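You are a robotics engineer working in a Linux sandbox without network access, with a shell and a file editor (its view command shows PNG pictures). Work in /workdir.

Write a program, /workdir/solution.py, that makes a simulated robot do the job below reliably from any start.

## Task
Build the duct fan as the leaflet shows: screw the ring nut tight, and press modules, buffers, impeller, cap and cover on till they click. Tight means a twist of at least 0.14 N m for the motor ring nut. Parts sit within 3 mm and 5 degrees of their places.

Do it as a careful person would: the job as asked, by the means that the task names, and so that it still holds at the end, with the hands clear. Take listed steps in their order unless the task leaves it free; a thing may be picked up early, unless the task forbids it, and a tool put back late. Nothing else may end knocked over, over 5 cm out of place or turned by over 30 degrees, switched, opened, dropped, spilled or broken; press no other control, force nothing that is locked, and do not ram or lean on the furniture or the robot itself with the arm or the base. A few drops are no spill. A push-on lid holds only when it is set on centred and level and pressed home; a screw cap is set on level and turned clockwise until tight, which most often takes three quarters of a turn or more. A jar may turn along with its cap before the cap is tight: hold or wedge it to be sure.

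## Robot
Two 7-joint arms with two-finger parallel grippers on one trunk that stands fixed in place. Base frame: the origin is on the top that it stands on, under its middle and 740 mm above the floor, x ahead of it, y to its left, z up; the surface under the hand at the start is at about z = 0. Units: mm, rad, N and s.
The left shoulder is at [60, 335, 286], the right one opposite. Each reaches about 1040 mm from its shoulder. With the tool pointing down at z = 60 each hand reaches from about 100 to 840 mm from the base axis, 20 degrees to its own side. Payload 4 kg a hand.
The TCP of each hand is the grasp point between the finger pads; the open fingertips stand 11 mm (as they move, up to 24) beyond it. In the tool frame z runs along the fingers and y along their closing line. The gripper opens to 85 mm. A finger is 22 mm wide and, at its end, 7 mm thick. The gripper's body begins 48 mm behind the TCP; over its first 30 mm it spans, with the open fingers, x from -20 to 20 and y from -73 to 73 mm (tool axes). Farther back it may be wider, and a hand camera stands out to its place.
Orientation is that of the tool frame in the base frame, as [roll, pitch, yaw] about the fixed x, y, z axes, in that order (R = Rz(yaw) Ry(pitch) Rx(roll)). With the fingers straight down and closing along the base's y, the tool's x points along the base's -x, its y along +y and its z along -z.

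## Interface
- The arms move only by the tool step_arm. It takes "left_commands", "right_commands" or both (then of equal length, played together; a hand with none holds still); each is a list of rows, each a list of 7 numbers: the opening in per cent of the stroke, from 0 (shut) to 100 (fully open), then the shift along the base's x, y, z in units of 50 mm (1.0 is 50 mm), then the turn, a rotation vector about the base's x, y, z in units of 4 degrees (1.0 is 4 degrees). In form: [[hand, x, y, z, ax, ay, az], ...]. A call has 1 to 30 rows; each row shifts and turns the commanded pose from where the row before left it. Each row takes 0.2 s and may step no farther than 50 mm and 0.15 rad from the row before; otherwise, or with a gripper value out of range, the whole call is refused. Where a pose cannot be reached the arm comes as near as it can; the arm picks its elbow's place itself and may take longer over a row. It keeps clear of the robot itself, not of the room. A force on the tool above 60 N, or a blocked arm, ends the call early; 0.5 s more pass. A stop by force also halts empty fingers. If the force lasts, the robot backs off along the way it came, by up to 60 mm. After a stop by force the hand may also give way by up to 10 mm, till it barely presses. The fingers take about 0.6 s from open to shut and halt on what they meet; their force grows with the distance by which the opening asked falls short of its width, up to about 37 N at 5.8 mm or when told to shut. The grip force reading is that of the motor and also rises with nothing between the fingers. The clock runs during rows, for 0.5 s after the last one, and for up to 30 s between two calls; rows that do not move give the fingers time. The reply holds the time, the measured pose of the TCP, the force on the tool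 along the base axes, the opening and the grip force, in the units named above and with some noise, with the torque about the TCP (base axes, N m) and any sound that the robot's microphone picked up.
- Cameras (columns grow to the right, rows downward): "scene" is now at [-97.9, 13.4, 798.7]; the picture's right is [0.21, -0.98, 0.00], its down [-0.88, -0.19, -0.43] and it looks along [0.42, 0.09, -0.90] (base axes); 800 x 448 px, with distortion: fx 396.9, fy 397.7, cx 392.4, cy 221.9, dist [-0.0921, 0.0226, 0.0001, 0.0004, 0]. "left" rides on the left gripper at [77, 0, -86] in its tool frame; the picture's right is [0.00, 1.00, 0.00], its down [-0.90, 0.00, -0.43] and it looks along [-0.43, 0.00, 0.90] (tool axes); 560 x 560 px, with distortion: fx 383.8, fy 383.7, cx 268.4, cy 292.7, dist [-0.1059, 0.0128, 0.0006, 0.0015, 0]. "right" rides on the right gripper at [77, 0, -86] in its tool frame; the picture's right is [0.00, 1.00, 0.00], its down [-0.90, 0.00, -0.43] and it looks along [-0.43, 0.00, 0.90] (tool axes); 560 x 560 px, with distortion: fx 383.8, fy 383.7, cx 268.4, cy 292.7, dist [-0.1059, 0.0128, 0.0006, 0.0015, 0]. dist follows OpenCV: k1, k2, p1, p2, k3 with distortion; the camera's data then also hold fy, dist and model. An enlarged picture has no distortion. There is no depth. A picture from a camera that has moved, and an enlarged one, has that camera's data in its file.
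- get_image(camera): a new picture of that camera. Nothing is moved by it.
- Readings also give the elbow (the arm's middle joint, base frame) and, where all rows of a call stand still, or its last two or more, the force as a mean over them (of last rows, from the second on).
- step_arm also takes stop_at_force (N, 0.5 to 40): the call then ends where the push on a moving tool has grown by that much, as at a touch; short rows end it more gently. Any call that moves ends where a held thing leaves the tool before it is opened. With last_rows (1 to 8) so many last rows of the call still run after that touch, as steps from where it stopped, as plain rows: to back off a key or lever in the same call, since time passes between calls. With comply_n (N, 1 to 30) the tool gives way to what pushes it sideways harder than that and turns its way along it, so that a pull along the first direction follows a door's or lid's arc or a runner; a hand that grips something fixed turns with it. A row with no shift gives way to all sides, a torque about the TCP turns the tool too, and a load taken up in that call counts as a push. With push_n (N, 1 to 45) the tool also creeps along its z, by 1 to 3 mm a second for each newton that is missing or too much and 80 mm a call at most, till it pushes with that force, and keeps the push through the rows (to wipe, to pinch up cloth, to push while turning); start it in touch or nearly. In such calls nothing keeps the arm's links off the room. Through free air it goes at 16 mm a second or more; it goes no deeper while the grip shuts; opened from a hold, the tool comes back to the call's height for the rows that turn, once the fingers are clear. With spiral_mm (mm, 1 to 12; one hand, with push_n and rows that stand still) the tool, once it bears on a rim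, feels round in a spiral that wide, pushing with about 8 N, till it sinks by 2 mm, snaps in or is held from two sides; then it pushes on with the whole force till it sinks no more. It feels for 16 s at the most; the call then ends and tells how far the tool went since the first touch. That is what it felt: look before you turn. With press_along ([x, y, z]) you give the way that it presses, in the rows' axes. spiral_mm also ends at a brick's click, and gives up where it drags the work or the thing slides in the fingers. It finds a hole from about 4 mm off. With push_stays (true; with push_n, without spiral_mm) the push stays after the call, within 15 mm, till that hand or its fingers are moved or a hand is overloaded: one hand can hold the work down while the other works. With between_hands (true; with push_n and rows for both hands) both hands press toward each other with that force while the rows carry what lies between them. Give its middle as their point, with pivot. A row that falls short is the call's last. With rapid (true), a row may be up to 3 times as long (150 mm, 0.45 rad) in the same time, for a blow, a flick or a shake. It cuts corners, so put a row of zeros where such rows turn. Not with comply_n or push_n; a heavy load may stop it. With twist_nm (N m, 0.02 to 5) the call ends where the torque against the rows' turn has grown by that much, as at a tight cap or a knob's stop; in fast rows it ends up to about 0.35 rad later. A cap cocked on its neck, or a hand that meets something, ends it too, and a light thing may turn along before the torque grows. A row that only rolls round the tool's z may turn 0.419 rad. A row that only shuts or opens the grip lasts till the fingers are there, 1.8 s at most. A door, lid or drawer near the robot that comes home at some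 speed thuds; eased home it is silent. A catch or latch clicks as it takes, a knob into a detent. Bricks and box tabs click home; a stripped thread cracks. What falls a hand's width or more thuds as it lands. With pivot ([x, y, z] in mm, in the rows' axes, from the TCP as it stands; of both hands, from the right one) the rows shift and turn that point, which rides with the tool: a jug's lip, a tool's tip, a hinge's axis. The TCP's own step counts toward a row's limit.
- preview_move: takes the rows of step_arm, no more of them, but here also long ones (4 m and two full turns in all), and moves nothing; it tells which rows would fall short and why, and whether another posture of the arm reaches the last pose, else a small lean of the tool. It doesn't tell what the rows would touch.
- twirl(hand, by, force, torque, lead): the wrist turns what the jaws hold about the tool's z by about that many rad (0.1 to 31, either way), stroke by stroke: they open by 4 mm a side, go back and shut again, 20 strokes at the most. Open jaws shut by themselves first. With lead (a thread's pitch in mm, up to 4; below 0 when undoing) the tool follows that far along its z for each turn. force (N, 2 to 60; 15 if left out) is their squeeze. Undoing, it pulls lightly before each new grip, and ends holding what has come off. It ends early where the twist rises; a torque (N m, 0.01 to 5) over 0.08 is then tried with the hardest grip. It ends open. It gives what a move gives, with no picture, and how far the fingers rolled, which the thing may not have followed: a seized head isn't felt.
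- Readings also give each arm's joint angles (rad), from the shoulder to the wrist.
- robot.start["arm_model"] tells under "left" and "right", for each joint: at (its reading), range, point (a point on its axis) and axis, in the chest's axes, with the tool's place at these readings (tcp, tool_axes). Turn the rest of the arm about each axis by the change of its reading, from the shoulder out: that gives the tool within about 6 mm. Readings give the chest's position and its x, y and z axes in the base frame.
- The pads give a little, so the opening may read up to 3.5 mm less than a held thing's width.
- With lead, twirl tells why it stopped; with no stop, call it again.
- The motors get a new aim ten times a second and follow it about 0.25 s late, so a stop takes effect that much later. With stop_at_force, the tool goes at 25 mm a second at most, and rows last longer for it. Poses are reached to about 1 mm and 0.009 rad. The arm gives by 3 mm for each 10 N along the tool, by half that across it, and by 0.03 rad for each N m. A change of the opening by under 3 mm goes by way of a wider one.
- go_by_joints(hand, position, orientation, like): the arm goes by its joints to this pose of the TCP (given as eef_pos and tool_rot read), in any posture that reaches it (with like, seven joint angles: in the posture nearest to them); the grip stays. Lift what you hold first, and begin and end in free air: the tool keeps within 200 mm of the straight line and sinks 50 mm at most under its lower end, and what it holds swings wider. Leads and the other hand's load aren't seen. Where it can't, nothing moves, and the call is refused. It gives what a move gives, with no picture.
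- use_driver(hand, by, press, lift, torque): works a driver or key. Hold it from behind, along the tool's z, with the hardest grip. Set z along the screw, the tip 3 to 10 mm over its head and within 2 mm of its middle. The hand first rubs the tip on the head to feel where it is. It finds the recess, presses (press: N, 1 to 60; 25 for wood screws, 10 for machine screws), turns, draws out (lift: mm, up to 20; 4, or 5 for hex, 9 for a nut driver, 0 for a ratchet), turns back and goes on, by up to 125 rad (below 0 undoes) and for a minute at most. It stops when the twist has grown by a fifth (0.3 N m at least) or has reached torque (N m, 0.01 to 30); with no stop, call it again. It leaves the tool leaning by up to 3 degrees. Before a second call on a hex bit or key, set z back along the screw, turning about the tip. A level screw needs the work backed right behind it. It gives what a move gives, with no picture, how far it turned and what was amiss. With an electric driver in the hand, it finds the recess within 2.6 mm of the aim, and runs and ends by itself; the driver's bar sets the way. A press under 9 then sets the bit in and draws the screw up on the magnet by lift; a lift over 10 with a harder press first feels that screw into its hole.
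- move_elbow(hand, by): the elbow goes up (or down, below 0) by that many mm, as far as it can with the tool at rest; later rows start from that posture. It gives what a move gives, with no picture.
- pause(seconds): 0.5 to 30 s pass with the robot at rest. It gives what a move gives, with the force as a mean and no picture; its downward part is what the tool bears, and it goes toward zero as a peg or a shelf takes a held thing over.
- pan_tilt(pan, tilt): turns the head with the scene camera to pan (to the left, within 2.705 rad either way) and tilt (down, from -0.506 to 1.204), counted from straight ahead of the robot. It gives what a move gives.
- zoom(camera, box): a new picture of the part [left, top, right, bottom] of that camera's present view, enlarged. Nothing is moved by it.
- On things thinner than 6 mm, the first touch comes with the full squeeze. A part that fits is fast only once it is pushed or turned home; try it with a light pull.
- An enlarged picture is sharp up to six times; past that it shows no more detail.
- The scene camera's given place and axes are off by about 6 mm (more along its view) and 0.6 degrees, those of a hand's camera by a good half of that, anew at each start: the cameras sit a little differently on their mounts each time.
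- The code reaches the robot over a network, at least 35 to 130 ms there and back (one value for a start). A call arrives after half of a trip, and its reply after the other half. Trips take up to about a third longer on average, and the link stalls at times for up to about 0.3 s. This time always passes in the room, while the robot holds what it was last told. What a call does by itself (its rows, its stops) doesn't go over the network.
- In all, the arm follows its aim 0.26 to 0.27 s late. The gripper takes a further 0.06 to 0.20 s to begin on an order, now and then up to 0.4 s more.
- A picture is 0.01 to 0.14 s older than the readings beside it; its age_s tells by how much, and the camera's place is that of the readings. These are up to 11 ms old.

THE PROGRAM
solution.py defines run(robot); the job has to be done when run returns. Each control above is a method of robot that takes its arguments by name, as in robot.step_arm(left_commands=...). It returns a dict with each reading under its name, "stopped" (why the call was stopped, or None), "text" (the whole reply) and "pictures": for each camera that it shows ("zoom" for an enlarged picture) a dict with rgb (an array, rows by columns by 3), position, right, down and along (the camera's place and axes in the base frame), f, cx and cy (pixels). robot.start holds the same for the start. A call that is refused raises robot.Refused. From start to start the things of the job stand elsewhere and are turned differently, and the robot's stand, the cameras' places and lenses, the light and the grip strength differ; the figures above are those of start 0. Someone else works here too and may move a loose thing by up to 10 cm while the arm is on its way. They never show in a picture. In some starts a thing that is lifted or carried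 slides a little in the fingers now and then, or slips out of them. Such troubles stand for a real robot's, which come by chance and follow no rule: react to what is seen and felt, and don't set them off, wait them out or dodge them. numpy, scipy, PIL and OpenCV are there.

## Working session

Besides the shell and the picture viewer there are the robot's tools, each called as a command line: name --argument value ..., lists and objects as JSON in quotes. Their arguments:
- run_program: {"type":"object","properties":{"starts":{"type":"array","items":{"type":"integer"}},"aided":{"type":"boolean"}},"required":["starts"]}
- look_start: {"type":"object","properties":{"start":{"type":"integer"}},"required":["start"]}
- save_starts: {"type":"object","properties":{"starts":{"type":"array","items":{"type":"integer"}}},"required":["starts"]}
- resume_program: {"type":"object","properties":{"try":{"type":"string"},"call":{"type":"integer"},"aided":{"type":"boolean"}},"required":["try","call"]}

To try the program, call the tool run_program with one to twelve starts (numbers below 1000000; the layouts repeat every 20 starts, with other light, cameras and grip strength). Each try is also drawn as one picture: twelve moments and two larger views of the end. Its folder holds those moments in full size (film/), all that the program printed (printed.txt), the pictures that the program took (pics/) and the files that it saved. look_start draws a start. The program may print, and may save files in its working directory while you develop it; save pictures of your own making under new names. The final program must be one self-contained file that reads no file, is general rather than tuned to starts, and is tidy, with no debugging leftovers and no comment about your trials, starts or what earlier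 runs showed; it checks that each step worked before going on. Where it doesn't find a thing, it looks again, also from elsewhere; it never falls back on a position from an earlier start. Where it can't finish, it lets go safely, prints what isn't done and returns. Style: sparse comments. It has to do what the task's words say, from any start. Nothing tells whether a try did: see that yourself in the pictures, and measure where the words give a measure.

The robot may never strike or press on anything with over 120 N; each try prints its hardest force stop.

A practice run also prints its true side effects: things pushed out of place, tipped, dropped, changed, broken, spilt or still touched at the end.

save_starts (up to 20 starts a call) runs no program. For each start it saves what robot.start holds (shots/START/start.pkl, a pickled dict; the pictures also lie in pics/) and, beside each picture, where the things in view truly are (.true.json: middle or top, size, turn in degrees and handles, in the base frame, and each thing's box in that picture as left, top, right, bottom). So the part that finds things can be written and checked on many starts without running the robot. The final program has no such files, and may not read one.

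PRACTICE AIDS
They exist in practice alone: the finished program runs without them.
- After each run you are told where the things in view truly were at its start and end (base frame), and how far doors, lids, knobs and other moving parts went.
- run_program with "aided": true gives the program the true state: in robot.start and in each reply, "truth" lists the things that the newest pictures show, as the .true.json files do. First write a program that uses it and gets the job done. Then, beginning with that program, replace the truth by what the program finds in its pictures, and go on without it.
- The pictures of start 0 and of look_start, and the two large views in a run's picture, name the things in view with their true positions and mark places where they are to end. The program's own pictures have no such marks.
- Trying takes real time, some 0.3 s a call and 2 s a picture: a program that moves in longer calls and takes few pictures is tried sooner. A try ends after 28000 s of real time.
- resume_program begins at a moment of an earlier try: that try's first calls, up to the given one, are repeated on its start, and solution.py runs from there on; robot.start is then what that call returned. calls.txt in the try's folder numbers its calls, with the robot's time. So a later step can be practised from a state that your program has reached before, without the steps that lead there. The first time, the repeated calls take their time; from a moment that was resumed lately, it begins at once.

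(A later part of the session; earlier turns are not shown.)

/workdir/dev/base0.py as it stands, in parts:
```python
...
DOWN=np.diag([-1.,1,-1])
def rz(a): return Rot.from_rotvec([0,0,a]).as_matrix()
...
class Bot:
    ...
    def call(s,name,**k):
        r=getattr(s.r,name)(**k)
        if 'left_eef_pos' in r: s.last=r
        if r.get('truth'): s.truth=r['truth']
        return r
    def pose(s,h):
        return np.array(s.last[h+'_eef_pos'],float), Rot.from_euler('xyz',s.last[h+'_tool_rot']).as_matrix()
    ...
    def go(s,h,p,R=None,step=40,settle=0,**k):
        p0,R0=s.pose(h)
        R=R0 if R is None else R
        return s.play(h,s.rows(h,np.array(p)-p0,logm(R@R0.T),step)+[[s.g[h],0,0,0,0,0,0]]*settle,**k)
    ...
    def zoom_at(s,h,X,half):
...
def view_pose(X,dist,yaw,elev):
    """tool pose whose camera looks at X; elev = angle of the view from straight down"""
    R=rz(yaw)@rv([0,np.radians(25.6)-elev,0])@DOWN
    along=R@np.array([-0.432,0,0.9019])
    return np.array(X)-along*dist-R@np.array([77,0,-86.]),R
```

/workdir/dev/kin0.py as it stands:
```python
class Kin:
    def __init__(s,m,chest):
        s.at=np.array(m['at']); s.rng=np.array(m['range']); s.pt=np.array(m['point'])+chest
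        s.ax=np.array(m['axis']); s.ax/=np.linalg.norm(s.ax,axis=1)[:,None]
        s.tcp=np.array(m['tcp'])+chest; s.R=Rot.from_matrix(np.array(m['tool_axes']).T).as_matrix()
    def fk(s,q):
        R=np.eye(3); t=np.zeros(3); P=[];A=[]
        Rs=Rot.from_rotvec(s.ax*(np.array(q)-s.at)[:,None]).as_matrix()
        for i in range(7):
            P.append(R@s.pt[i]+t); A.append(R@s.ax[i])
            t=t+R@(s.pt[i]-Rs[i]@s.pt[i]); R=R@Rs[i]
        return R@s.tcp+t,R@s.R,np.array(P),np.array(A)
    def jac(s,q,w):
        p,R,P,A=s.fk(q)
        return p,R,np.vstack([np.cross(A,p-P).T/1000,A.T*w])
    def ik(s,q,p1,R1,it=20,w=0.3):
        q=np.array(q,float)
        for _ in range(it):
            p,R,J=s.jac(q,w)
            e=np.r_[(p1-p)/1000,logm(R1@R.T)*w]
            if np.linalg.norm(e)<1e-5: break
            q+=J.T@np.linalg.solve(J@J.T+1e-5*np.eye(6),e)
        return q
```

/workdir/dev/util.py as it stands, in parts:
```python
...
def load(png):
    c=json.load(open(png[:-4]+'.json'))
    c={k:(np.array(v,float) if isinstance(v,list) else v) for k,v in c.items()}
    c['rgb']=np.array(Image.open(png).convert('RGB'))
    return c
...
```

View /workdir/pics/m1.png

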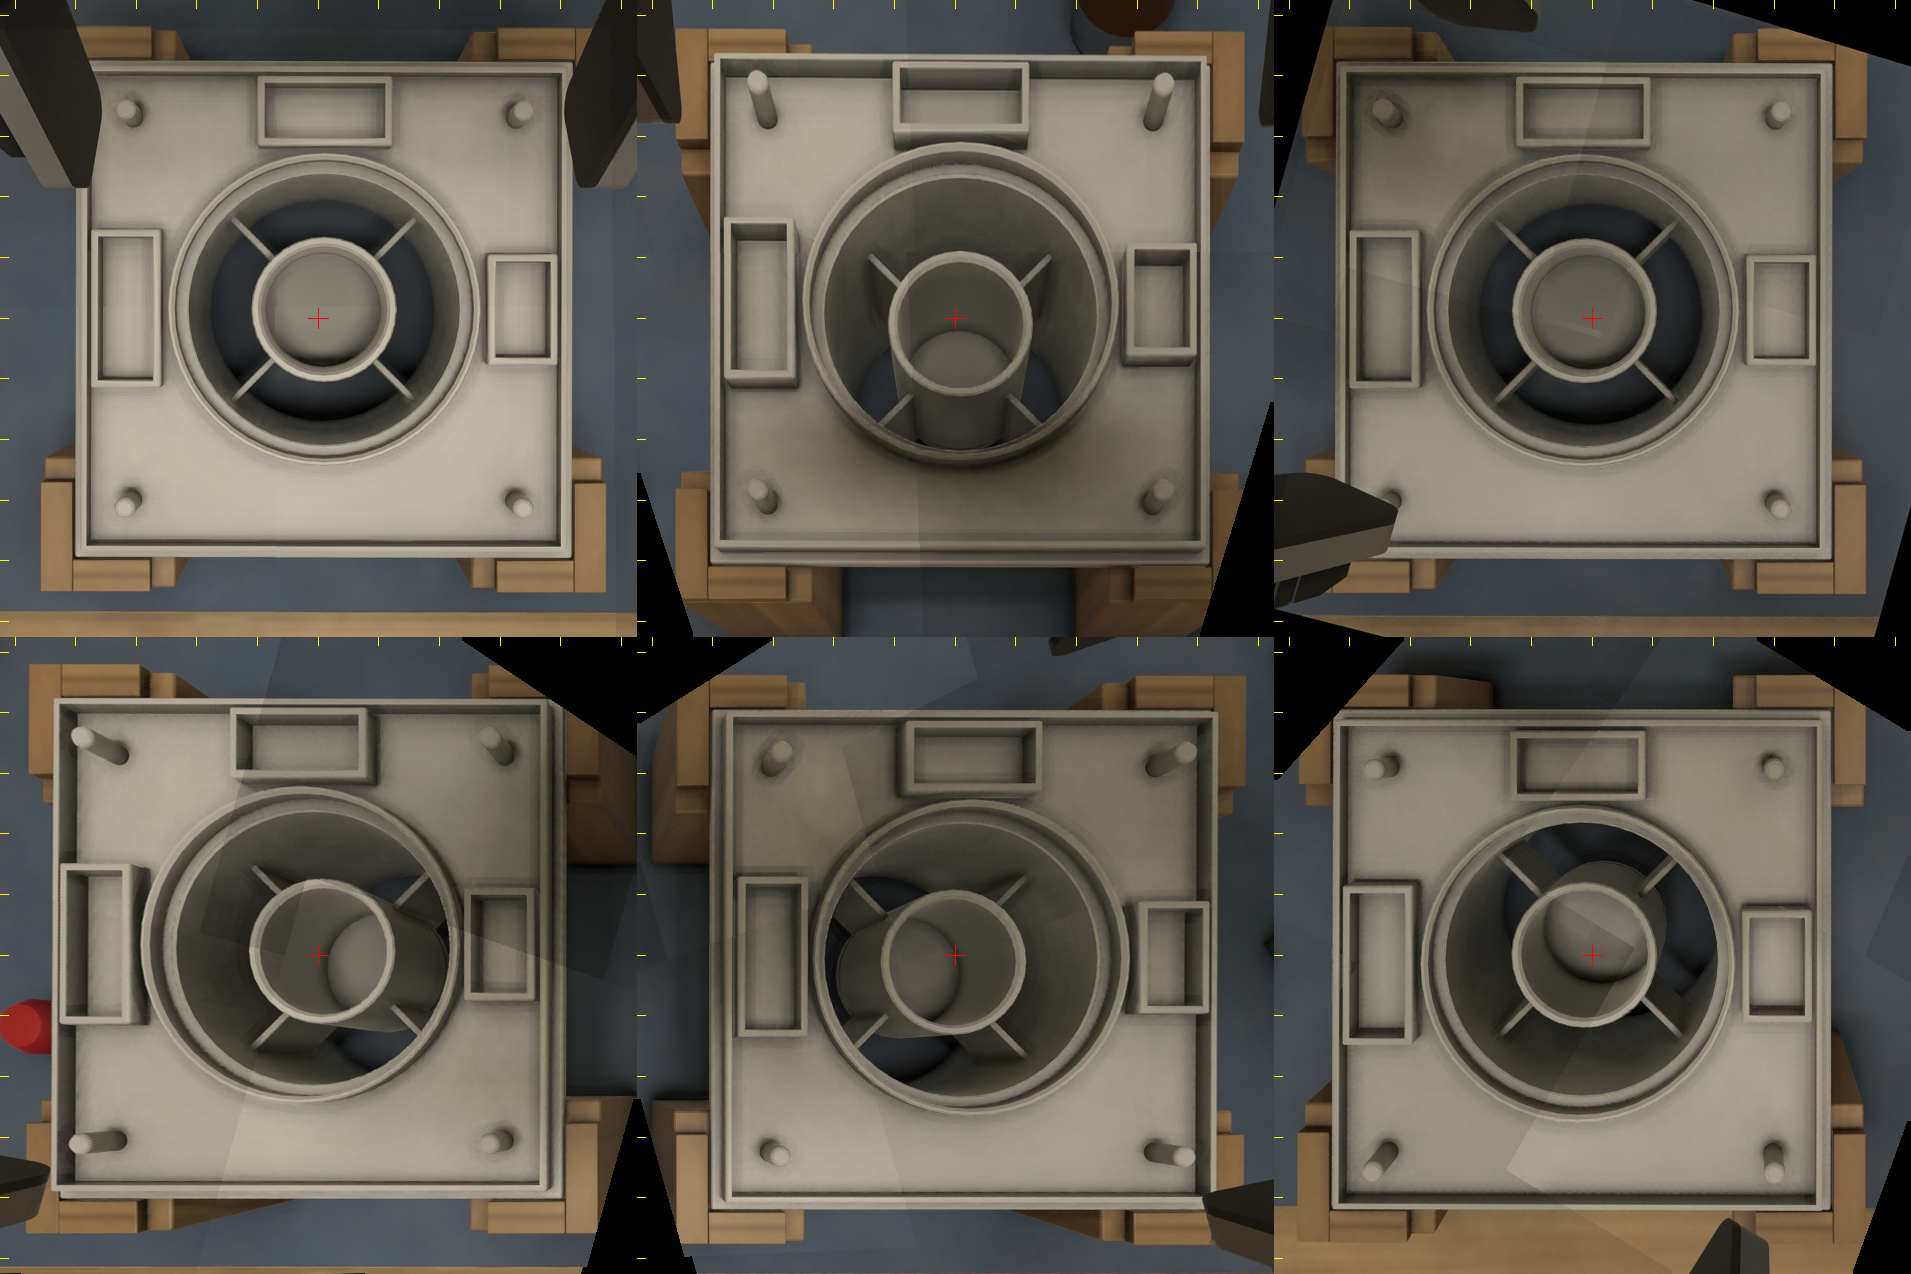

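```bash
cd /workdir; python3 - <<'EOF'
import sys,glob; sys.path.insert(0,'/workdir/dev')
from util import *
from scipy.optimize import least_squares
from scipy.spatial.transform import Rotation as Rot
np.set_printoptions(precision=2,suppress=True,linewidth=150)
F=sorted(glob.glob('runs/006_start16/pics/*zoom.png'))
obs={0:[(126,109),(523,111),(124,507),(523,507),(324,309),(258,76),(391,77),(259,147),(391,147)],
1:[(757,80),(1164,82),(758,490),(1164,490),(960,323),(893,62),(1029,63),(893,134),(1029,134)],
2:[(1382,110),(1780,112),None,(1780,509),(1584,311),(1516,77),(1650,77),(1517,147),(1650,147)],
3:[(82,737),(490,738),(80,1143),(490,1144),(322,951),(230,709),(366,709),(230,780),(366,780)],
4:[(781,750),(1186,752),(780,1155),(1186,1156),(953,962),(907,721),(1042,721),(907,791),(1042,791)],
5:[(1374,769),(1773,769),(1372,1171),(1774,1171),(1584,954),(1511,731),(1645,731),(1511,799),(1645,799)]}
D=[]
for v,L in obs.items():
    c=load(F[v*5]); print(c['f'],c['cx'],c['cy'])
    Rc=np.array([c['right'],c['down'],c['along']]).T
    for j,o in enumerate(L):
        if o is None: continue
        X=np.array([430-(o[1]-637*(v//3))*0.33,130-(o[0]-637*(v%3))*0.33,71])
        d=Rc.T@(X-c['position']); D.append((j,c['position'],Rc,d[:2]/d[2]))
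for usef in (0,1):
    def res(x):
        out=[]
        for j,p,Rc,uv in D:
            d=(Rc@Rot.from_rotvec(x[3:6]/1000).as_matrix()).T@(x[7+3*j:10+3*j]-p-Rc@x[:3])
            out+=list((d[:2]/d[2]*(1+usef*x[6]/100)-uv)*240)
        return out
    r=least_squares(res,np.r_[np.zeros(7),np.tile([325,25,70.],9)])
    print(r.x[:7],np.sqrt(np.mean(r.fun**2))); print(r.x[7:].reshape(-1,3)-[325,25,0])
EOF
```

```text
578.9 269.0 293.9
582.4 270.6 294.0
580.6 271.5 294.8
580.8 271.5 293.9
580.8 269.9 293.1
580.8 271.5 293.9
[    4.14    -3.67  -116.19     3.29    -2.7     -4.51 -6522.67] 0.22982460842128966
[[ 94.24  95.08  83.53]
 [ 94.42 -93.37  83.21]
 [-94.51  94.75  83.05]
 [-94.27 -94.35  83.2 ]
 [ -0.12   0.46  62.49]
 [112.05  32.9   76.94]
 [112.25 -31.59  76.78]
 [ 78.59  32.64  76.46]
 [ 78.84 -31.72  76.39]]
[   3.96   -3.18 -109.53    4.59   -2.35   -5.11   -0.94] 0.22719760978761294
[[ 93.19  94.16  83.5 ]
 [ 93.45 -92.3   83.26]
 [-93.56  93.64  83.13]
 [-93.2  -93.38  83.3 ]
 [ -0.12   0.47  62.56]
 [110.91  32.64  76.93]
 [111.12 -31.18  76.81]
 [ 77.79  32.38  76.44]
 [ 78.07 -31.34  76.39]]
```

```bash
cd /workdir; cat > dev/e4.py <<'EOF'
def run(robot):
    b=Bot(robot); L=[]
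    T={t['name']:np.array(t['centre']) for t in b.truth}
    h='right'
    K={h:Kin(robot.start['arm_model'][h],np.array(robot.start['chest position'])) for h in('left','right')}
    b.go('left',[380,330,380])
    def g(p,R=DOWN):
        sg=1 if h=='left' else -1
        az=np.arctan2(p[1]-sg*335,p[0]-60)
        yaw=np.arctan2(-R[1,0],-R[0,0])
        q=K[h].ik([-sg*az,0.4,0,1.8,0,0.9,0],np.array(p,float),rz(0)@R,it=0)
        best=None
        for q7 in np.arange(-3,3.1,1):
            q[6]=q7; qq=K[h].ik(q,np.array(p,float),R,it=30)
            qq[6]=(qq[6]+np.pi)%(2*np.pi)-np.pi
            sc=abs(qq[2])+abs(qq[4])*.2
            if best is None or sc<best[0]: best=sc,qq
        try: r=b.call('go_by_joints',hand=h,position=list(map(float,p)),orientation=Rot.from_matrix(R).as_euler('xyz').tolist(),like=best[1].tolist())
        except robot.Refused as e: print('refused',e); return None
        print(r[h+'_joint angles'],r[h+'_elbow'],r['stopped'])
        return r
    def shot(tag,X,half):
        r=b.zoom_at(h,X,half); L.append((tag,h,r['pictures']['zoom'],b.pose(h)))
    H=np.array([325,25,68.])
    for yaw,el,d,off in((0,0.2,200,[0,0,0]),(0,0.2,380,[0,0,0]),(0,0.2,300,[0,-100,0]),(0,0.2,300,[-70,30,0]),(1.3,0.7,320,[0,0,0])):
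        p,R=view_pose(H+off,d,yaw,el)
        if g(p,R): shot('housing',H,115)
    for n,half in(('fan motor',55),('motor ring nut',40),('timer module',36),('humidity module',32),('terminal block',32),('rubber buffer',25),('fan impeller',55)):
        for yaw,el,d in ((0,0.3,230),(0.9,0.8,270),(-0.7,0.55,240)):
            if n=='rubber buffer': T[n]=np.array([374,-365,17.])
            p,R=view_pose(T[n],d,yaw,el)
            if g(p,R): shot(n,T[n],half)
    g([380,-300,300])
    h='left'
    for yaw,el,d,off in((0,0.2,200,[0,0,0]),(0,0.2,380,[0,0,0]),(-1.3,0.7,260,[0,0,0]),(-2.6,0.3,280,[0,0,0]),(1,0.6,250,[0,0,0])):
        p,R=view_pose(H+off,d,yaw,el)
        if g(p,R): shot('housing',H,115)
    for n,half in(('shaft cap',25),('air guide ring',65),('fan grille cover',125)):
        for yaw,el,d in ((0,0.3,290),(-0.9,0.6,290),(0.7,0.55,290)):
            p,R=view_pose(T[n],d,yaw,el)
            if g(p,R): shot(n,T[n],half)
    pickle.dump(L,open('shots.pkl','wb'))
EOF
cat dev/base0.py dev/kin0.py dev/e4.py > solution.py
```

```text
(no output)
```

run_program --starts '[16]' --aided true

```text
start 16: the program ran to its end; ended at 371 s after 81 calls; force stops 0; side effects: none; picture: runs/007_start16/film.png
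truly, at the start (base frame, mm): fan motor middle [506.0, -47.0, 49.0], turned -134.0 degrees; air guide ring middle [505.0, 278.0, 28.0], turned -87.0 degrees; motor ring nut middle [490.0, -340.0, 16.0], turned 49.0 degrees; timer module middle [328.0, -169.0, 21.0], turned 125.0 degrees; humidity module middle [566.0, -360.0, 17.0], turned -124.0 degrees; terminal block middle [482.0, -421.0, 21.0], turned 84.0 degrees; rubber buffer middle [241.0, -249.0, 17.0], turned 136.0 degrees; rubber buffer middle [250.0, -411.0, 17.0], turned 17.0 degrees; rubber buffer middle [374.0, -365.0, 17.0], turned 6.0 degrees; rubber buffer middle [427.0, -405.0, 17.0], turned 35.0 degrees; fan impeller middle [465.0, -198.0, 21.0], turned -115.0 degrees; shaft cap middle [303.0, 186.0, 17.0], turned 19.0 degrees; fan grille cover middle [326.0, 434.0, 45.0], turned 165.0 degrees; fan housing middle [325.0, 25.0, 44.0], turned -90.0 degrees; duct fan work board middle [375.0, 25.0, 34.0], turned -90.0 degrees; duct fan leaflet middle [670.0, 25.0, 133.0], turned -90.0 degrees
truly, at the end (base frame, mm): fan motor middle [506.0, -47.0, 49.0], turned -134.0 degrees; air guide ring middle [505.0, 278.0, 28.0], turned -87.0 degrees; motor ring nut middle [490.0, -340.0, 16.0], turned 49.0 degrees; timer module middle [328.0, -169.0, 21.0], turned 125.0 degrees; humidity module middle [566.0, -360.0, 17.0], turned -124.0 degrees; terminal block middle [482.0, -421.0, 21.0], turned 84.0 degrees; rubber buffer middle [241.0, -249.0, 17.0], turned 136.0 degrees; rubber buffer middle [250.0, -411.0, 17.0], turned 17.0 degrees; rubber buffer middle [374.0, -365.0, 17.0], turned 6.0 degrees; rubber buffer middle [427.0, -405.0, 17.0], turned 35.0 degrees; fan impeller middle [465.0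, -198.0, 21.0], turned -115.0 degrees; shaft cap middle [303.0, 186.0, 17.0], turned 19.0 degrees; fan grille cover middle [326.0, 434.0, 45.0], turned 165.0 degrees; fan housing middle [325.0, 25.0, 44.0], turned -90.0 degrees; duct fan work board middle [375.0, 25.0, 34.0], turned -90.0 degrees
 -321.9, 635.1] None
[-0.464, 0.353, 0.044, 2.086, -0.564, 0.728, -1.307] [188.3, -400.8, 681.7] None
[0.037, 0.386, -0.08, 1.988, 0.169, 0.702, 2.206] [218.8, -331.0, 677.0] None
[0.494, 0.333, 0.021, 2.073, -0.096, 0.869, 2.735] [182.8, -270.7, 683.6] None
refused it found no way there; nothing moved
[0.841, 0.225, 0.082, 2.217, 0.138, 0.693, 1.576] [126.9, -264.3, 697.6] None
[-0.016, 0.71, 0.075, 1.386, -0.044, 1.192, -3.044] [335.4, -342.0, 604.8] None
[-0.394, 0.485, 0.079, 1.843, -0.531, 0.815, -1.414] [239.7, -410.5, 658.9] None
[-0.047, 0.524, -0.117, 1.74, 0.18, 0.812, 2.265] [267.9, -344.2, 651.3] None
[-0.162, 0.557, 0.056, 1.672, 0.0, 1.056, -2.929] [279.7, -370.5, 643.6] None
[-0.651, 0.414, 0.056, 1.96, -0.51, 0.853, -1.185] [191.4, -439.7, 670.5] None
[-0.075, 0.358, 0.066, 2.009, 0.049, 0.686, 2.539] [209.2, -343.2, 678.3] None
[-0.044, 0.354, 0.077, 2.056, -0.014, 0.878, -3.014] [205.7, -341.1, 681.0] None
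[-0.716, 0.206, 0.084, 2.316, -0.552, 0.745, -1.014] [122.3, -390.3, 696.2] None
[-0.087, 0.169, -0.14, 2.32, 0.166, 0.586, 2.26] [127.9, -342.1, 699.8] None
[0.274, 0.546, -0.017, 1.695, -0.037, 1.042, 2.871] [270.4, -276.1, 647.1] None
[-0.133, 0.225, -0.052, 2.265, -0.581, 0.525, -1.667] [150.7, -347.3, 695.6] None
[0.506, 0.401, 0.051, 1.932, 0.105, 0.768, 1.906] [207.6, -256.0, 673.1] None
[0.112, 0.052, 0.023, 1.831, 0.002, 1.258, 3.051] [81.7, -333.3, 706.4] None
[0.597, 0.545, -0.162, 1.665, -0.094, 1.126, 2.449] [240.1, 213.7, 647.3] None
[0.637, 0.323, -0.18, 1.403, -0.117, 1.59, 2.339] [171.2, 254.9, 686.5] None
[0.757, 0.084, 0.145, 2.185, -0.264, 0.695, -2.265] [89.3, 307.7, 705.7] None
[0.84, 0.295, -0.101, 1.749, 0.201, 1.094, -1.573] [142.5, 241.3, 688.4] None
[1.037, 0.422, -0.047, 1.691, 0.173, 1.105, 0.976] [147.9, 184.0, 670.8] None
[0.499, 0.14, 0.007, 2.114, -0.08, 1.019, 2.697] [113.5, 308.6, 702.4] None
[0.25, -0.136, -0.024, 2.452, -0.143, 0.703, -2.412] [8.0, 349.1, 704.8] None
[0.869, 0.08, -0.016, 2.227, 0.14, 0.841, 1.463] [87.9, 308.2, 703.9] None
[0.077, 0.475, -0.045, 1.576, 0.003, 1.236, 3.019] [251.0, 320.8, 659.9] None
[-0.093, 0.29, 0.037, 1.927, -0.187, 0.855, -2.0] [178.8, 349.6, 689.8] None
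[0.293, 0.312, -0.005, 1.871, 0.113, 0.902, 2.072] [188.2, 301.0, 687.4] None
[-0.305, 0.105, 0.047, 2.046, 0.051, 1.131, -2.815] [100.3, 346.8, 704.1] None
[-0.637, 0.056, 0.183, 2.159, -0.194, 0.963, -1.311] [78.8, 347.8, 704.9] None
[-0.133, -0.148, 0.077, 2.327, 0.077, 0.876, 2.601] [0.7, 327.2, 703.3] None
```

```bash
cd /workdir; cat > dev/ef.py <<'EOF'
import numpy as np, cv2, pickle, json, glob
from scipy.spatial.transform import Rotation as Rot
from scipy.ndimage import map_coordinates
from PIL import Image
np.set_printoptions(precision=2,suppress=True,linewidth=170)
def rv(v): return cv2.Rodrigues(np.asarray(v,float))[0]
class V:
    def __init__(s,pic,hand):
        s.rgb=pic['rgb']; s.hand=hand
        s.R0=Rot.from_matrix(np.array([pic['right'],pic['down'],pic['along']],float).T).as_matrix(); s.p0=np.array(pic['position'],float)
        s.f=pic['f']; s.c=np.array([pic['cx'],pic['cy']],float)
        s.im=cv2.GaussianBlur(np.log(s.rgb.astype(np.float32)+12),(0,0),0.8)
    def cam(s,m): return s.R0@rv(m[3:6]/1000), s.p0+s.R0@m[:3], s.f*(1+m[6]/100)
    def proj(s,X,m):
        R,p,f=s.cam(m); d=(X-p)@R
        return s.c+f*d[:,:2]/d[:,2:]
def circle(c,r,z,n=48,out=0):
    a=np.arange(n)*2*np.pi/n; u=np.c_[np.cos(a),np.sin(a),0*a]
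    return np.c_[c[0]+r*u[:,0],c[1]+r*u[:,1],z+0*a],np.c_[-u[:,1],u[:,0],0*a],u*out
def rect(c,hx,hy,z,n=10,out=0):
    t=np.linspace(-0.85,0.85,n); P=[];T=[];N=[]
    for (ax,ay) in ((1,0),(0,1),(-1,0),(0,-1)):
        P.append(np.c_[c[0]+hx*(ax-ay*t),c[1]+hy*(ay+ax*t),z+0*t]); T.append(np.tile([-ay,ax,0.],(n,1))); N.append(np.tile([ax,ay,0.],(n,1))*out)
    return np.vstack(P),np.vstack(T),np.vstack(N)
def search(v,uv,nrm,w,pol=None):
    t=np.arange(-w-1,w+1.01,0.5)
    G=(uv[:,None]+t[None,:,None]*nrm[:,None]).astype(np.float32)
    tan=np.c_[-nrm[:,1],nrm[:,0]].astype(np.float32)
    prof=sum(cv2.remap(v.im,G[...,0]+k*tan[:,:1],G[...,1]+k*tan[:,1:],cv2.INTER_LINEAR) for k in(-1.5,0,1.5))/3
    g=prof[:,2:]-prof[:,:-2]; t=t[1:-1]
    mag=np.linalg.norm(g,axis=2)
    if pol is not None: mag=np.where(pol[:,None]*g.sum(2)<0,0,mag)
    k=np.argmax((mag*np.exp(-0.5*(t/w)**2))[:,1:-1],1)+1; i=np.arange(len(k))
    a,b,c=mag[i,k-1],mag[i,k],mag[i,k+1]
    off=t[k]+0.5*np.clip((a-c)/(2*(a-2*b+c)-1e-9),-1,1)
    ok=(uv>3).all(1)&(uv<v.im.shape[0]-4).all(1)&(b>=np.maximum(a,c))
    return off,b*ok
def fit(fn,x,views,sig,widths,scale=0.7,verbose=True):
    """fn(x,v)->P,T,pol,vis,mount"""
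    x=np.array(x,float); x0=x.copy(); sig=np.array(sig,float); free=np.where(sig>0)[0]
    for w in widths:
        Hh=np.diag(1/sig[free]**2); gg=-(x-x0)[free]/sig[free]**2; allr=[]
        for v in views:
            P,T,pol,vis,m=fn(x,v)
            uv=v.proj(P,m); d=v.proj(P+T*0.1,m)-uv; d/=np.linalg.norm(d,axis=1)[:,None]+1e-12
            nrm=np.c_[d[:,1],-d[:,0]]
            off,st=search(v,uv,nrm,w,pol)
            J=[]
            for k in free:
                y=x.copy(); y[k]+=0.01; P2,_,_,_,m2=fn(y,v); J.append(((v.proj(P2,m2)-uv)*nrm).sum(1)/0.01)
            J=np.array(J).T
            wt=vis*np.clip(st/0.08,0,1)**2/(1+(off/max(scale,w/3))**2)**2
            Hh+=J.T@(J*wt[:,None]); gg+=J.T@(wt*off); allr.append((off,wt)); v.dbg=(uv,nrm,off,wt,vis)
        x[free]+=np.linalg.solve(Hh,gg)
    o=np.concatenate([a for a,b in allr]); ww=np.concatenate([b for a,b in allr])
    if verbose: print('rms',np.sqrt((o*o*ww).sum()/ww.sum()),'support',ww.mean())
    return x
def draw(v):
    im=v.rgb.copy(); uv,nrm,off,wt,vis=v.dbg
    for p,w,s in zip(uv,wt,vis):
        if s and np.abs(p).max()<5000: cv2.circle(im,(int(p[0]*16),int(p[1]*16)),14,(255-int(255*w),int(255*w),0),-1,cv2.LINE_AA,4)
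    return im
def sheet(ims,cols,out):
    ims=[cv2.resize(i,(560,560)) if i.shape[:2]!=(560,560) else i for i in ims]
    while len(ims)%cols: ims.append(ims[0]*0)
    Image.fromarray(np.vstack([np.hstack(ims[i:i+cols]) for i in range(0,len(ims),cols)])).save(out)
EOF
cat > dev/g1.py <<'EOF'
import sys; sys.path.insert(0,'/workdir/dev')
from ef import *
from util import load
S=pickle.load(open('runs/007_start16/shots.pkl','rb'))
views=[V(p,h) for t,h,p,_ in S if t=='housing']
F=sorted(glob.glob('runs/006_start16/pics/*zoom.png'))
views+=[V(load(F[i]),'right') for i in range(0,30,5)]
fine=[V(load(F[i]),'right') for i in range(30) if i%5]
G=dict(hx=325,hy=25,yaw=0,rim_o=83.5,rim_i=81.5,rim_z=74.5,peg=65,peg_r=2.7,peg_z=79,cup_o=25.5,cup_i=22.4,cup_z=64.7,bore=46.5,bore_z=68,seat_o=53,seat_i=51,seat_z=72,
 tx=65.7,ty=65.7,uy=-65.7,pw_o=11.4,pw_i=9.4,t_o=22.4,t_i=20.4,m_o=26.4,m_i=24.4,u_o=18.4,u_i=16.4,pk_z=74.5,pl=86,pl_z=68)
names=list(G)
def housing(g):
    L=[(rect((0,0),g['rim_o'],g['rim_o'],g['rim_z'],20),-1),(rect((0,0),g['rim_i'],g['rim_i'],g['rim_z'],20),1),
       (circle((0,0),g['cup_o'],g['cup_z']),-1),(circle((0,0),g['cup_i'],g['cup_z']),1),(circle((0,0),g['bore'],g['bore_z']),1),
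       (circle((0,0),g['seat_o'],g['seat_z']),-1),(circle((0,0),g['seat_i'],g['seat_z']),1),(rect((0,0),g['pl'],g['pl'],g['pl_z'],20),-1)]
    for k,s in(('o',-1),('i',1)):
        L+=[(rect((g['tx'],0),g['pw_'+k],g['t_'+k],g['pk_z']),s),(rect((0,g['ty']),g['m_'+k],g['pw_'+k],g['pk_z']),s),(rect((0,g['uy']),g['u_'+k],g['pw_'+k],g['pk_z']),s)]
    for a in(-1,1):
        for b in(-1,1): L.append((circle((a*g['peg'],b*g['peg']),g['peg_r'],g['peg_z'],16),-1))
    P=np.vstack([l[0][0] for l in L]);T=np.vstack([l[0][1] for l in L]);pol=np.concatenate([np.full(len(l[0][0]),l[1]) for l in L])
    R=rv([0,0,g['yaw']/1000])
    return P@R.T+[g['hx'],g['hy'],0],T@R.T,pol
def fn(x,v):
    P,T,pol=housing(dict(zip(names,x[14:])))
    return P,T,-pol,np.ones(len(P),bool),x[:7] if v.hand=='right' else x[7:14]
if __name__=='__main__':
    x=np.r_[4,-3.5,-5,3.3,-2.7,-4.5,0, 0,0,0,0,0,0,0, list(G.values())]
    # coarse per-view shift
    from scipy.optimize import least_squares
    tg=[]
    for v in views:
        P,T,pol,vis,m=fn(x,v); uv=v.proj(P,m); d=v.proj(P+T*.1,m)-uv; d/=np.linalg.norm(d,axis=1)[:,None]; n=np.c_[d[:,1],-d[:,0]]*pol[:,None]
        gi=cv2.GaussianBlur(v.im.sum(2),(0,0),1.); gx=np.clip(cv2.Sobel(gi,cv2.CV_32F,1,0),-1.5,1.5); gy=np.clip(cv2.Sobel(gi,cv2.CV_32F,0,1),-1.5,1.5)
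        best=(-1e9,)
        sh=np.stack(np.meshgrid(np.arange(-25,26),np.arange(-25,26)),-1).reshape(-1,2)
        for sc in np.arange(0.94,1.061,0.01):
            u=(uv-uv.mean(0))*sc+uv.mean(0); Q=(u[None]+sh[:,None]).astype(np.float32)
            s=(cv2.remap(gx,Q[...,0],Q[...,1],1)*n[:,0]+cv2.remap(gy,Q[...,0],Q[...,1],1)*n[:,1]).mean(1)
            if s.max()>best[0]: best=(s.max(),sc,sh[s.argmax()],u+sh[s.argmax()])
        print(v.hand,best[:3]); tg.append(best[3])
    def res(y):
        z=x.copy(); z[:14]=y
        return np.concatenate([(v.proj(fn(z,v)[0][::20],fn(z,v)[4])-t[::20]).ravel() for v,t in zip(views,tg)]+[y/10])
    r=least_squares(res,x[:14]); x[:14]=r.x; print(r.x,np.sqrt(np.mean(r.fun**2)))
    sig=np.r_[[5,5,5,10,10,10,1]*2,[1,1,5],np.zeros(len(G)-3)]
    x=fit(fn,x,views,sig,[3,3,2,2]); print(x[:17])
    sig[17:]=2
    x=fit(fn,x,views+fine,sig,[4,4,3,3,3,2,2,2]); print(x[:14]); print({k:round(float(a),2) for k,a in zip(names,x[14:])})
    pickle.dump(x,open('dev/cal16.pkl','wb'))
    sheet([draw(v) for v in [views[0],views[4],views[7],fine[0],fine[5],fine[13]]],3,'pics/m1.png')
EOF
time python3 dev/g1.py
```

```text
right (np.float64(1.0157233059581718), np.float64(0.99), array([ 3, -2]))
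right (np.float64(1.0690710368486676), np.float64(1.0), array([ 3, -5]))
right (np.float64(0.8398473921482498), np.float64(1.0), array([ 1, -3]))
right (np.float64(0.9249876295689387), np.float64(0.99), array([ 5, -4]))
right (np.float64(0.8841593892706383), np.float64(0.99), array([ 3, -1]))
left (np.float64(1.0101923286904595), np.float64(1.0), array([7, 4]))
left (np.float64(1.020988767802608), np.float64(1.01), array([10,  4]))
left (np.float64(0.8906899305973477), np.float64(1.0), array([8, 4]))
left (np.float64(0.9199952767066484), np.float64(1.01), array([9, 5]))
left (np.float64(1.022677025723004), np.float64(1.01), array([9, 3]))
right (np.float64(1.088558131229032), np.float64(0.99), array([ 4, -3]))
right (np.float64(0.8909781341561451), np.float64(0.99), array([ 4, -2]))
right (np.float64(1.1245111216426311), np.float64(0.99), array([ 3, -2]))
right (np.float64(0.8841325549270064), np.float64(0.99), array([3, 0]))
right (np.float64(0.8810905703140672), np.float64(0.99), array([ 3, -3]))
right (np.float64(0.9983433579456996), np.float64(1.0), array([ 1, -1]))
[ 3.18 -4.15 -7.69 -2.46 -4.17 -3.02  0.3  -1.81 -1.39 -2.72  0.81 -6.21  1.08  1.78] 1.0070206699510298
rms 0.4234169221203425 support 0.1928411692669933
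[  3.    -3.84  -6.83  -1.6   -3.29  -2.56  -0.23  -2.19  -1.22  -2.06   1.46  -5.05   0.99   1.39 324.9   25.12  -0.2 ]
rms 0.3118564727273885 support 0.2161123994843329
[ 2.73 -3.77 -8.92 -1.38 -1.68 -3.26  0.09 -2.19 -1.41  0.34  1.83 -4.11  0.83 -0.42]
{'hx': 324.82, 'hy': 25.49, 'yaw': 0.68, 'rim_o': 84.07, 'rim_i': 82.64, 'rim_z': 73.65, 'peg': 65.79, 'peg_r': 3.11, 'peg_z': 78.74, 'cup_o': 25.48, 'cup_i': 22.15, 'cup_z': 63.93, 'bore': 46.86, 'bore_z': 68.07, 'seat_o': 52.99, 'seat_i': 50.89, 'seat_z': 72.41, 'tx': 66.95, 'ty': 66.95, 'uy': -66.93, 'pw_o': 11.77, 'pw_i': 9.34, 't_o': 22.65, 't_i': 20.28, 'm_o': 26.53, 'm_i': 24.3, 'u_o': 18.55, 'u_i': 16.29, 'pk_z': 74.22, 'pl': 85.95, 'pl_z': 68.07}
real	0m58.328s
user	1m28.855s
sys	0m0.864s
```

View /workdir/pics/m1.png

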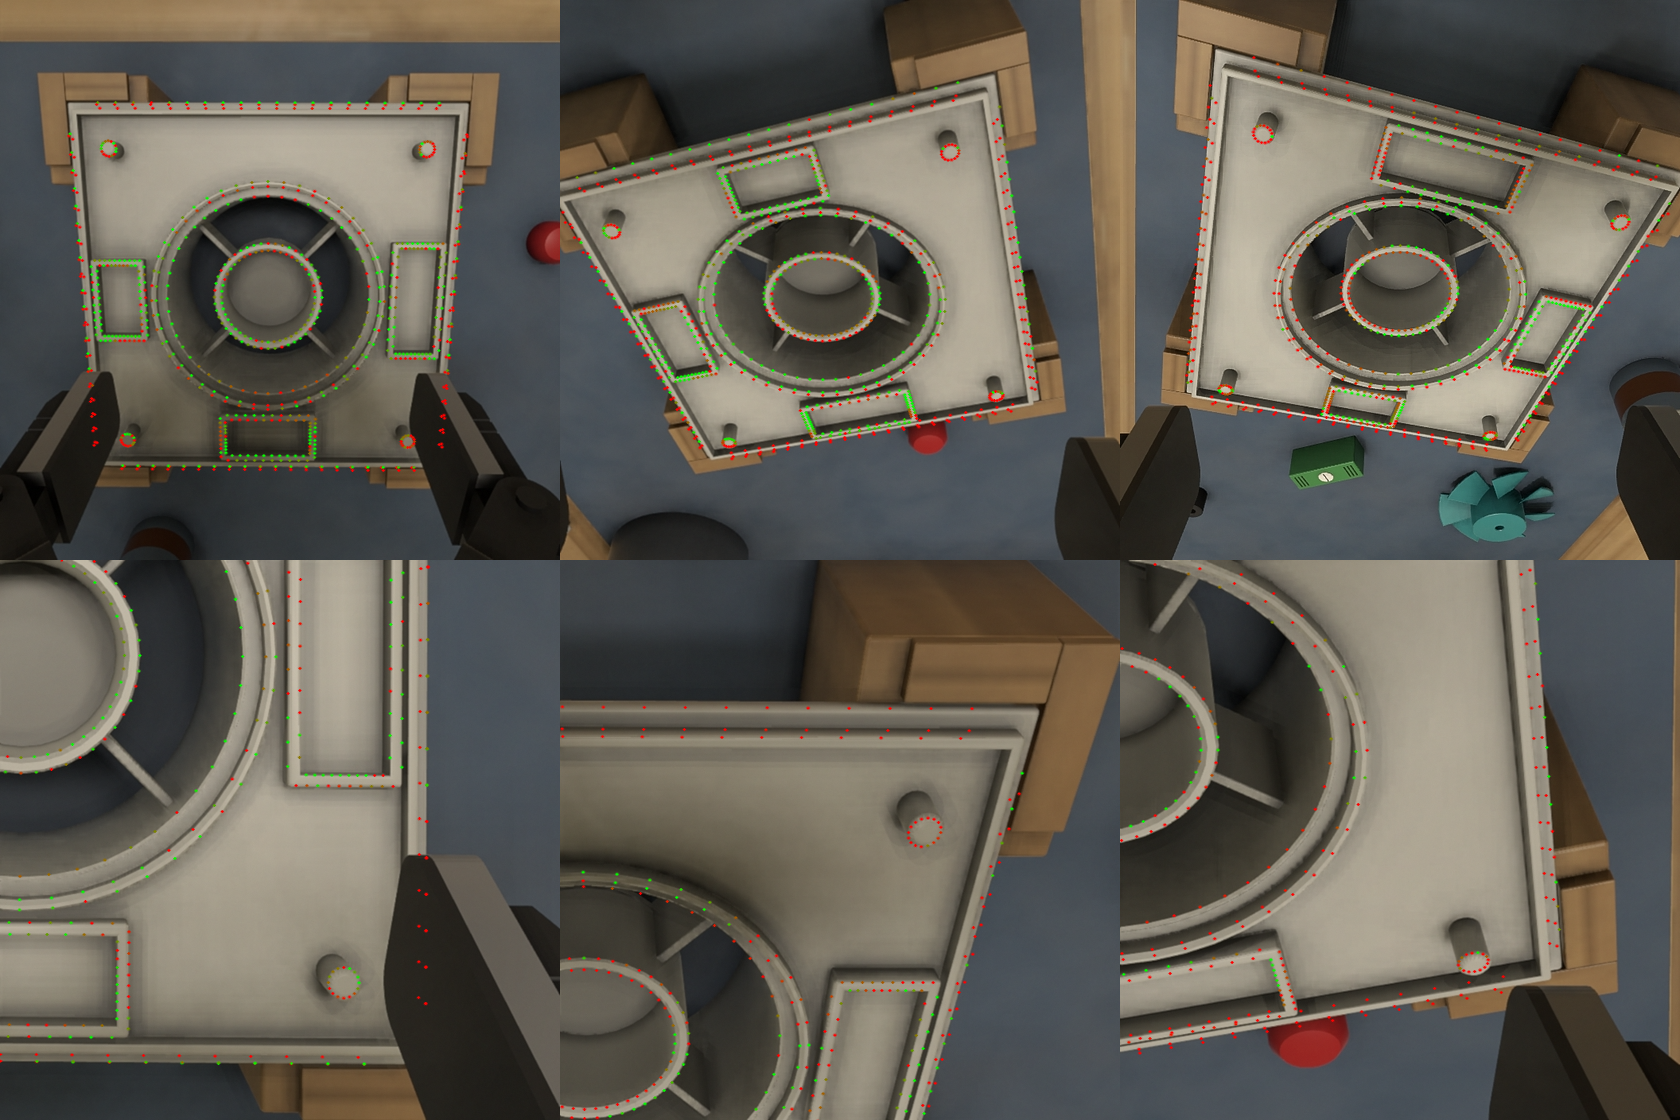

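```bash
cd /workdir; cat > dev/g2.py <<'EOF'
import sys; sys.path.insert(0,'/workdir/dev')
from g1 import *
import g1,functools
x=pickle.load(open('dev/cal16.pkl','rb'))
@functools.lru_cache(200)
def hs(t): return housing(dict(zip(names,t)))
def fn(x,v):
    P,T,pol=hs(tuple(x[14:]))
    return P,T,-pol,np.ones(len(P),bool),x[:7] if v.hand=='right' else x[7:14]
for k,a in dict(rim_o=82.7,rim_i=80.5,rim_z=74,pl=85,pl_z=66,peg=66,peg_r=3).items(): x[14+names.index(k)]=a
sig=np.r_[[5,5,5,10,10,10,1]*2,[1,1,5],np.full(len(G)-3,2.)]
for rep in range(3):
    x=fit(fn,x,views+fine,sig,[5,5,4,4,3,3,3] if rep==0 else [3]*6,scale=1.0); print(x[:14]); print({k:round(float(a),2) for k,a in zip(names,x[14:])})
pickle.dump(x,open('dev/cal16b.pkl','wb'))
sheet([draw(v) for v in [views[0],views[4],views[7],fine[0],fine[5],fine[13]]],3,'pics/m1.png')
EOF
time OMP_NUM_THREADS=1 python3 dev/g2.py
```

```text
rms 0.41664620390535795 support 0.29500078372546523
[ 2.65 -3.77 -9.01 -1.45 -1.43 -3.64  0.13 -1.8  -1.43 -0.07  1.63 -4.96  0.43 -0.27]
{'hx': 324.83, 'hy': 25.53, 'yaw': 0.99, 'rim_o': 82.57, 'rim_i': 80.3, 'rim_z': 73.34, 'peg': 65.88, 'peg_r': 3.14, 'peg_z': 78.6, 'cup_o': 25.47, 'cup_i': 22.14, 'cup_z': 63.92, 'bore': 46.86, 'bore_z': 68.08, 'seat_o': 52.98, 'seat_i': 50.86, 'seat_z': 72.52, 'tx': 66.97, 'ty': 66.95, 'uy': -66.97, 'pw_o': 11.77, 'pw_i': 9.33, 't_o': 22.64, 't_i': 20.28, 'm_o': 26.55, 'm_i': 24.29, 'u_o': 18.55, 'u_i': 16.3, 'pk_z': 74.24, 'pl': 85.88, 'pl_z': 64.74}
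rms 0.41172910729277745 support 0.29971133583960635
[ 2.66 -3.74 -8.9  -1.31 -1.47 -3.56  0.12 -1.57 -1.42 -0.17  1.69 -5.57  0.62 -0.2 ]
{'hx': 324.83, 'hy': 25.52, 'yaw': 0.9, 'rim_o': 82.38, 'rim_i': 80.3, 'rim_z': 73.27, 'peg': 65.85, 'peg_r': 3.14, 'peg_z': 78.6, 'cup_o': 25.47, 'cup_i': 22.13, 'cup_z': 63.91, 'bore': 46.85, 'bore_z': 68.07, 'seat_o': 52.97, 'seat_i': 50.85, 'seat_z': 72.49, 'tx': 66.95, 'ty': 66.95, 'uy': -66.95, 'pw_o': 11.77, 'pw_i': 9.33, 't_o': 22.64, 't_i': 20.27, 'm_o': 26.54, 'm_i': 24.28, 'u_o': 18.54, 'u_i': 16.29, 'pk_z': 74.2, 'pl': 85.95, 'pl_z': 64.72}
rms 0.41110461033798973 support 0.3008434203757625
[ 2.67 -3.71 -8.89 -1.21 -1.48 -3.51  0.11 -1.56 -1.4  -0.08  1.75 -5.61  0.7  -0.24]
{'hx': 324.84, 'hy': 25.52, 'yaw': 0.87, 'rim_o': 82.32, 'rim_i': 80.3, 'rim_z': 73.27, 'peg': 65.84, 'peg_r': 3.15, 'peg_z': 78.62, 'cup_o': 25.46, 'cup_i': 22.13, 'cup_z': 63.9, 'bore': 46.85, 'bore_z': 68.06, 'seat_o': 52.97, 'seat_i': 50.85, 'seat_z': 72.48, 'tx': 66.95, 'ty': 66.96, 'uy': -66.95, 'pw_o': 11.77, 'pw_i': 9.33, 't_o': 22.64, 't_i': 20.27, 'm_o': 26.53, 'm_i': 24.28, 'u_o': 18.54, 'u_i': 16.29, 'pk_z': 74.19, 'pl': 85.97, 'pl_z': 64.76}
real	0m9.224s
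user	0m8.824s
sys	0m0.355s
```

View /workdir/pics/m1.png

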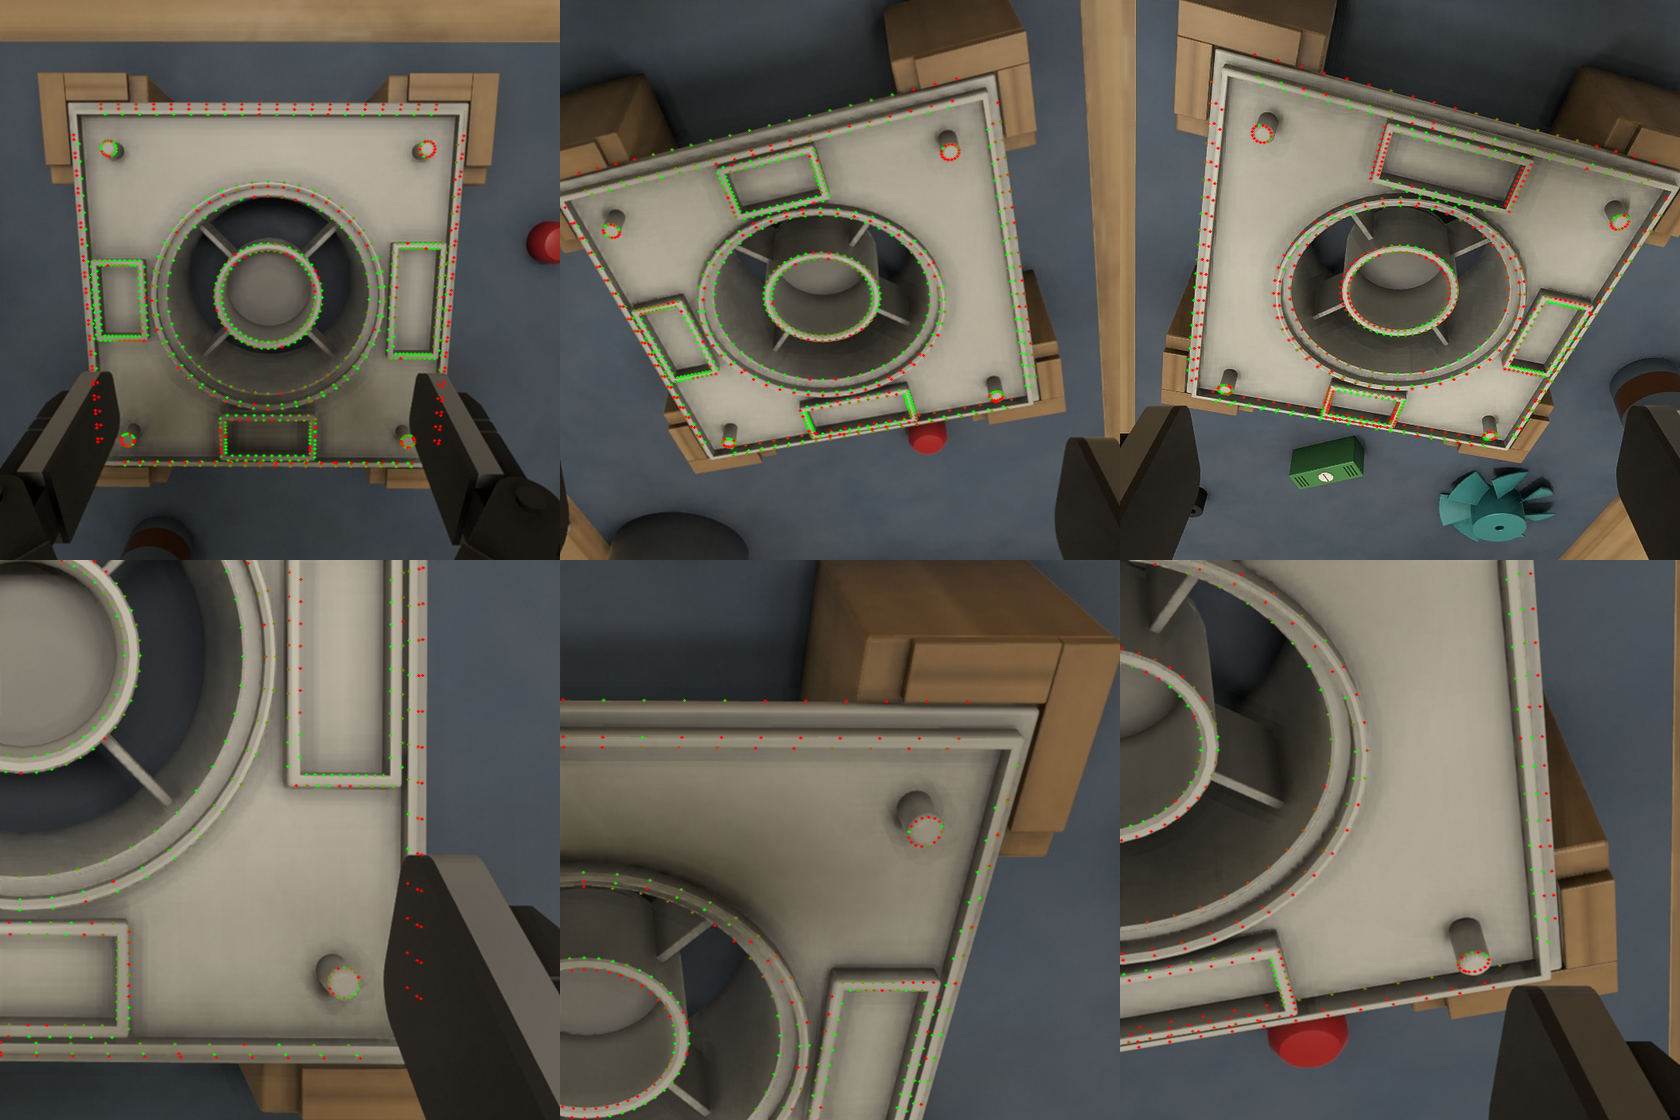

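```bash
cd /workdir; cat > dev/g3.py <<'EOF'
import sys; sys.path.insert(0,'/workdir/dev')
from g1 import *
import g1,functools
x0=pickle.load(open('dev/cal16b.pkl','rb'))
@functools.lru_cache(200)
def hs(t): return housing(dict(zip(names,t)))
def fn(x,v):
    P,T,pol=hs(tuple(x[14:]))
    vis=np.ones(len(P),bool); vis[:80]=0; vis[400:480]=0
    return P,T,-pol,vis,x[:7] if v.hand=='right' else x[7:14]
out={}
for h in('right','left'):
    vs=[v for v in views if v.hand==h]
    sig=np.r_[[5,5,5,10,10,10,1]*2,[1,1,5],np.zeros(len(G)-3)]
    x=fit(fn,x0,vs,sig,[5,5,4,4,3,3,3,2,2,2,2],scale=1.0); print(h,x[:7] if h=='right' else x[7:14],x[14:17])
    out[h]=x[:7] if h=='right' else x[7:14]
    for v in vs:
        sig=np.zeros(len(x)); o=0 if h=='right' else 7; sig[o:o+3]=3; sig[o+5]=10
        y=fit(fn,x,[v],sig,[3,3,2,2,2],scale=1.0,verbose=False); print('   ',(y-x)[o:o+6])
pickle.dump(out,open('dev/mount16.pkl','wb'))
EOF
time OMP_NUM_THREADS=1 python3 dev/g3.py
```

```text
rms 0.3091205521737224 support 0.49210033081460913
right [ 2.68 -3.56 -9.08 -0.91 -1.4  -3.56  0.15] [324.83  25.56   1.03]
    [ 0.13 -0.05 -0.06  0.    0.   -0.11]
    [ 0.03  0.09 -0.21  0.    0.    0.27]
    [ 0.08 -0.05  0.06  0.    0.   -0.05]
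    [-0.06 -0.11  0.14  0.    0.   -0.08]
    [-0.05 -0.02 -0.04  0.    0.   -0.42]
    [0.02 0.08 0.1  0.   0.   0.15]
    [-0.04  0.15 -0.12  0.    0.   -0.1 ]
    [0.01 0.08 0.07 0.   0.   0.15]
    [-0.02 -0.13 -0.15  0.    0.   -0.31]
    [-0.2   0.11 -0.22  0.    0.   -0.78]
    [-0.   -0.11  0.07  0.    0.    0.12]
rms 0.35975742072710215 support 0.4398976339386508
left [-2.05 -1.42 -0.8   2.   -6.09  3.67 -0.08] [324.72  24.77  -1.92]
    [ 0.01 -0.18 -0.04  0.    0.    0.01]
    [-0.   -0.03  0.09  0.    0.    0.41]
    [-0.22  0.62  0.05  0.    0.   -1.2 ]
    [ 0.06 -0.06  0.04  0.    0.   -0.06]
    [-0.4   0.41  0.23  0.    0.   -0.74]
real	0m2.659s
user	0m2.358s
sys	0m0.288s
```

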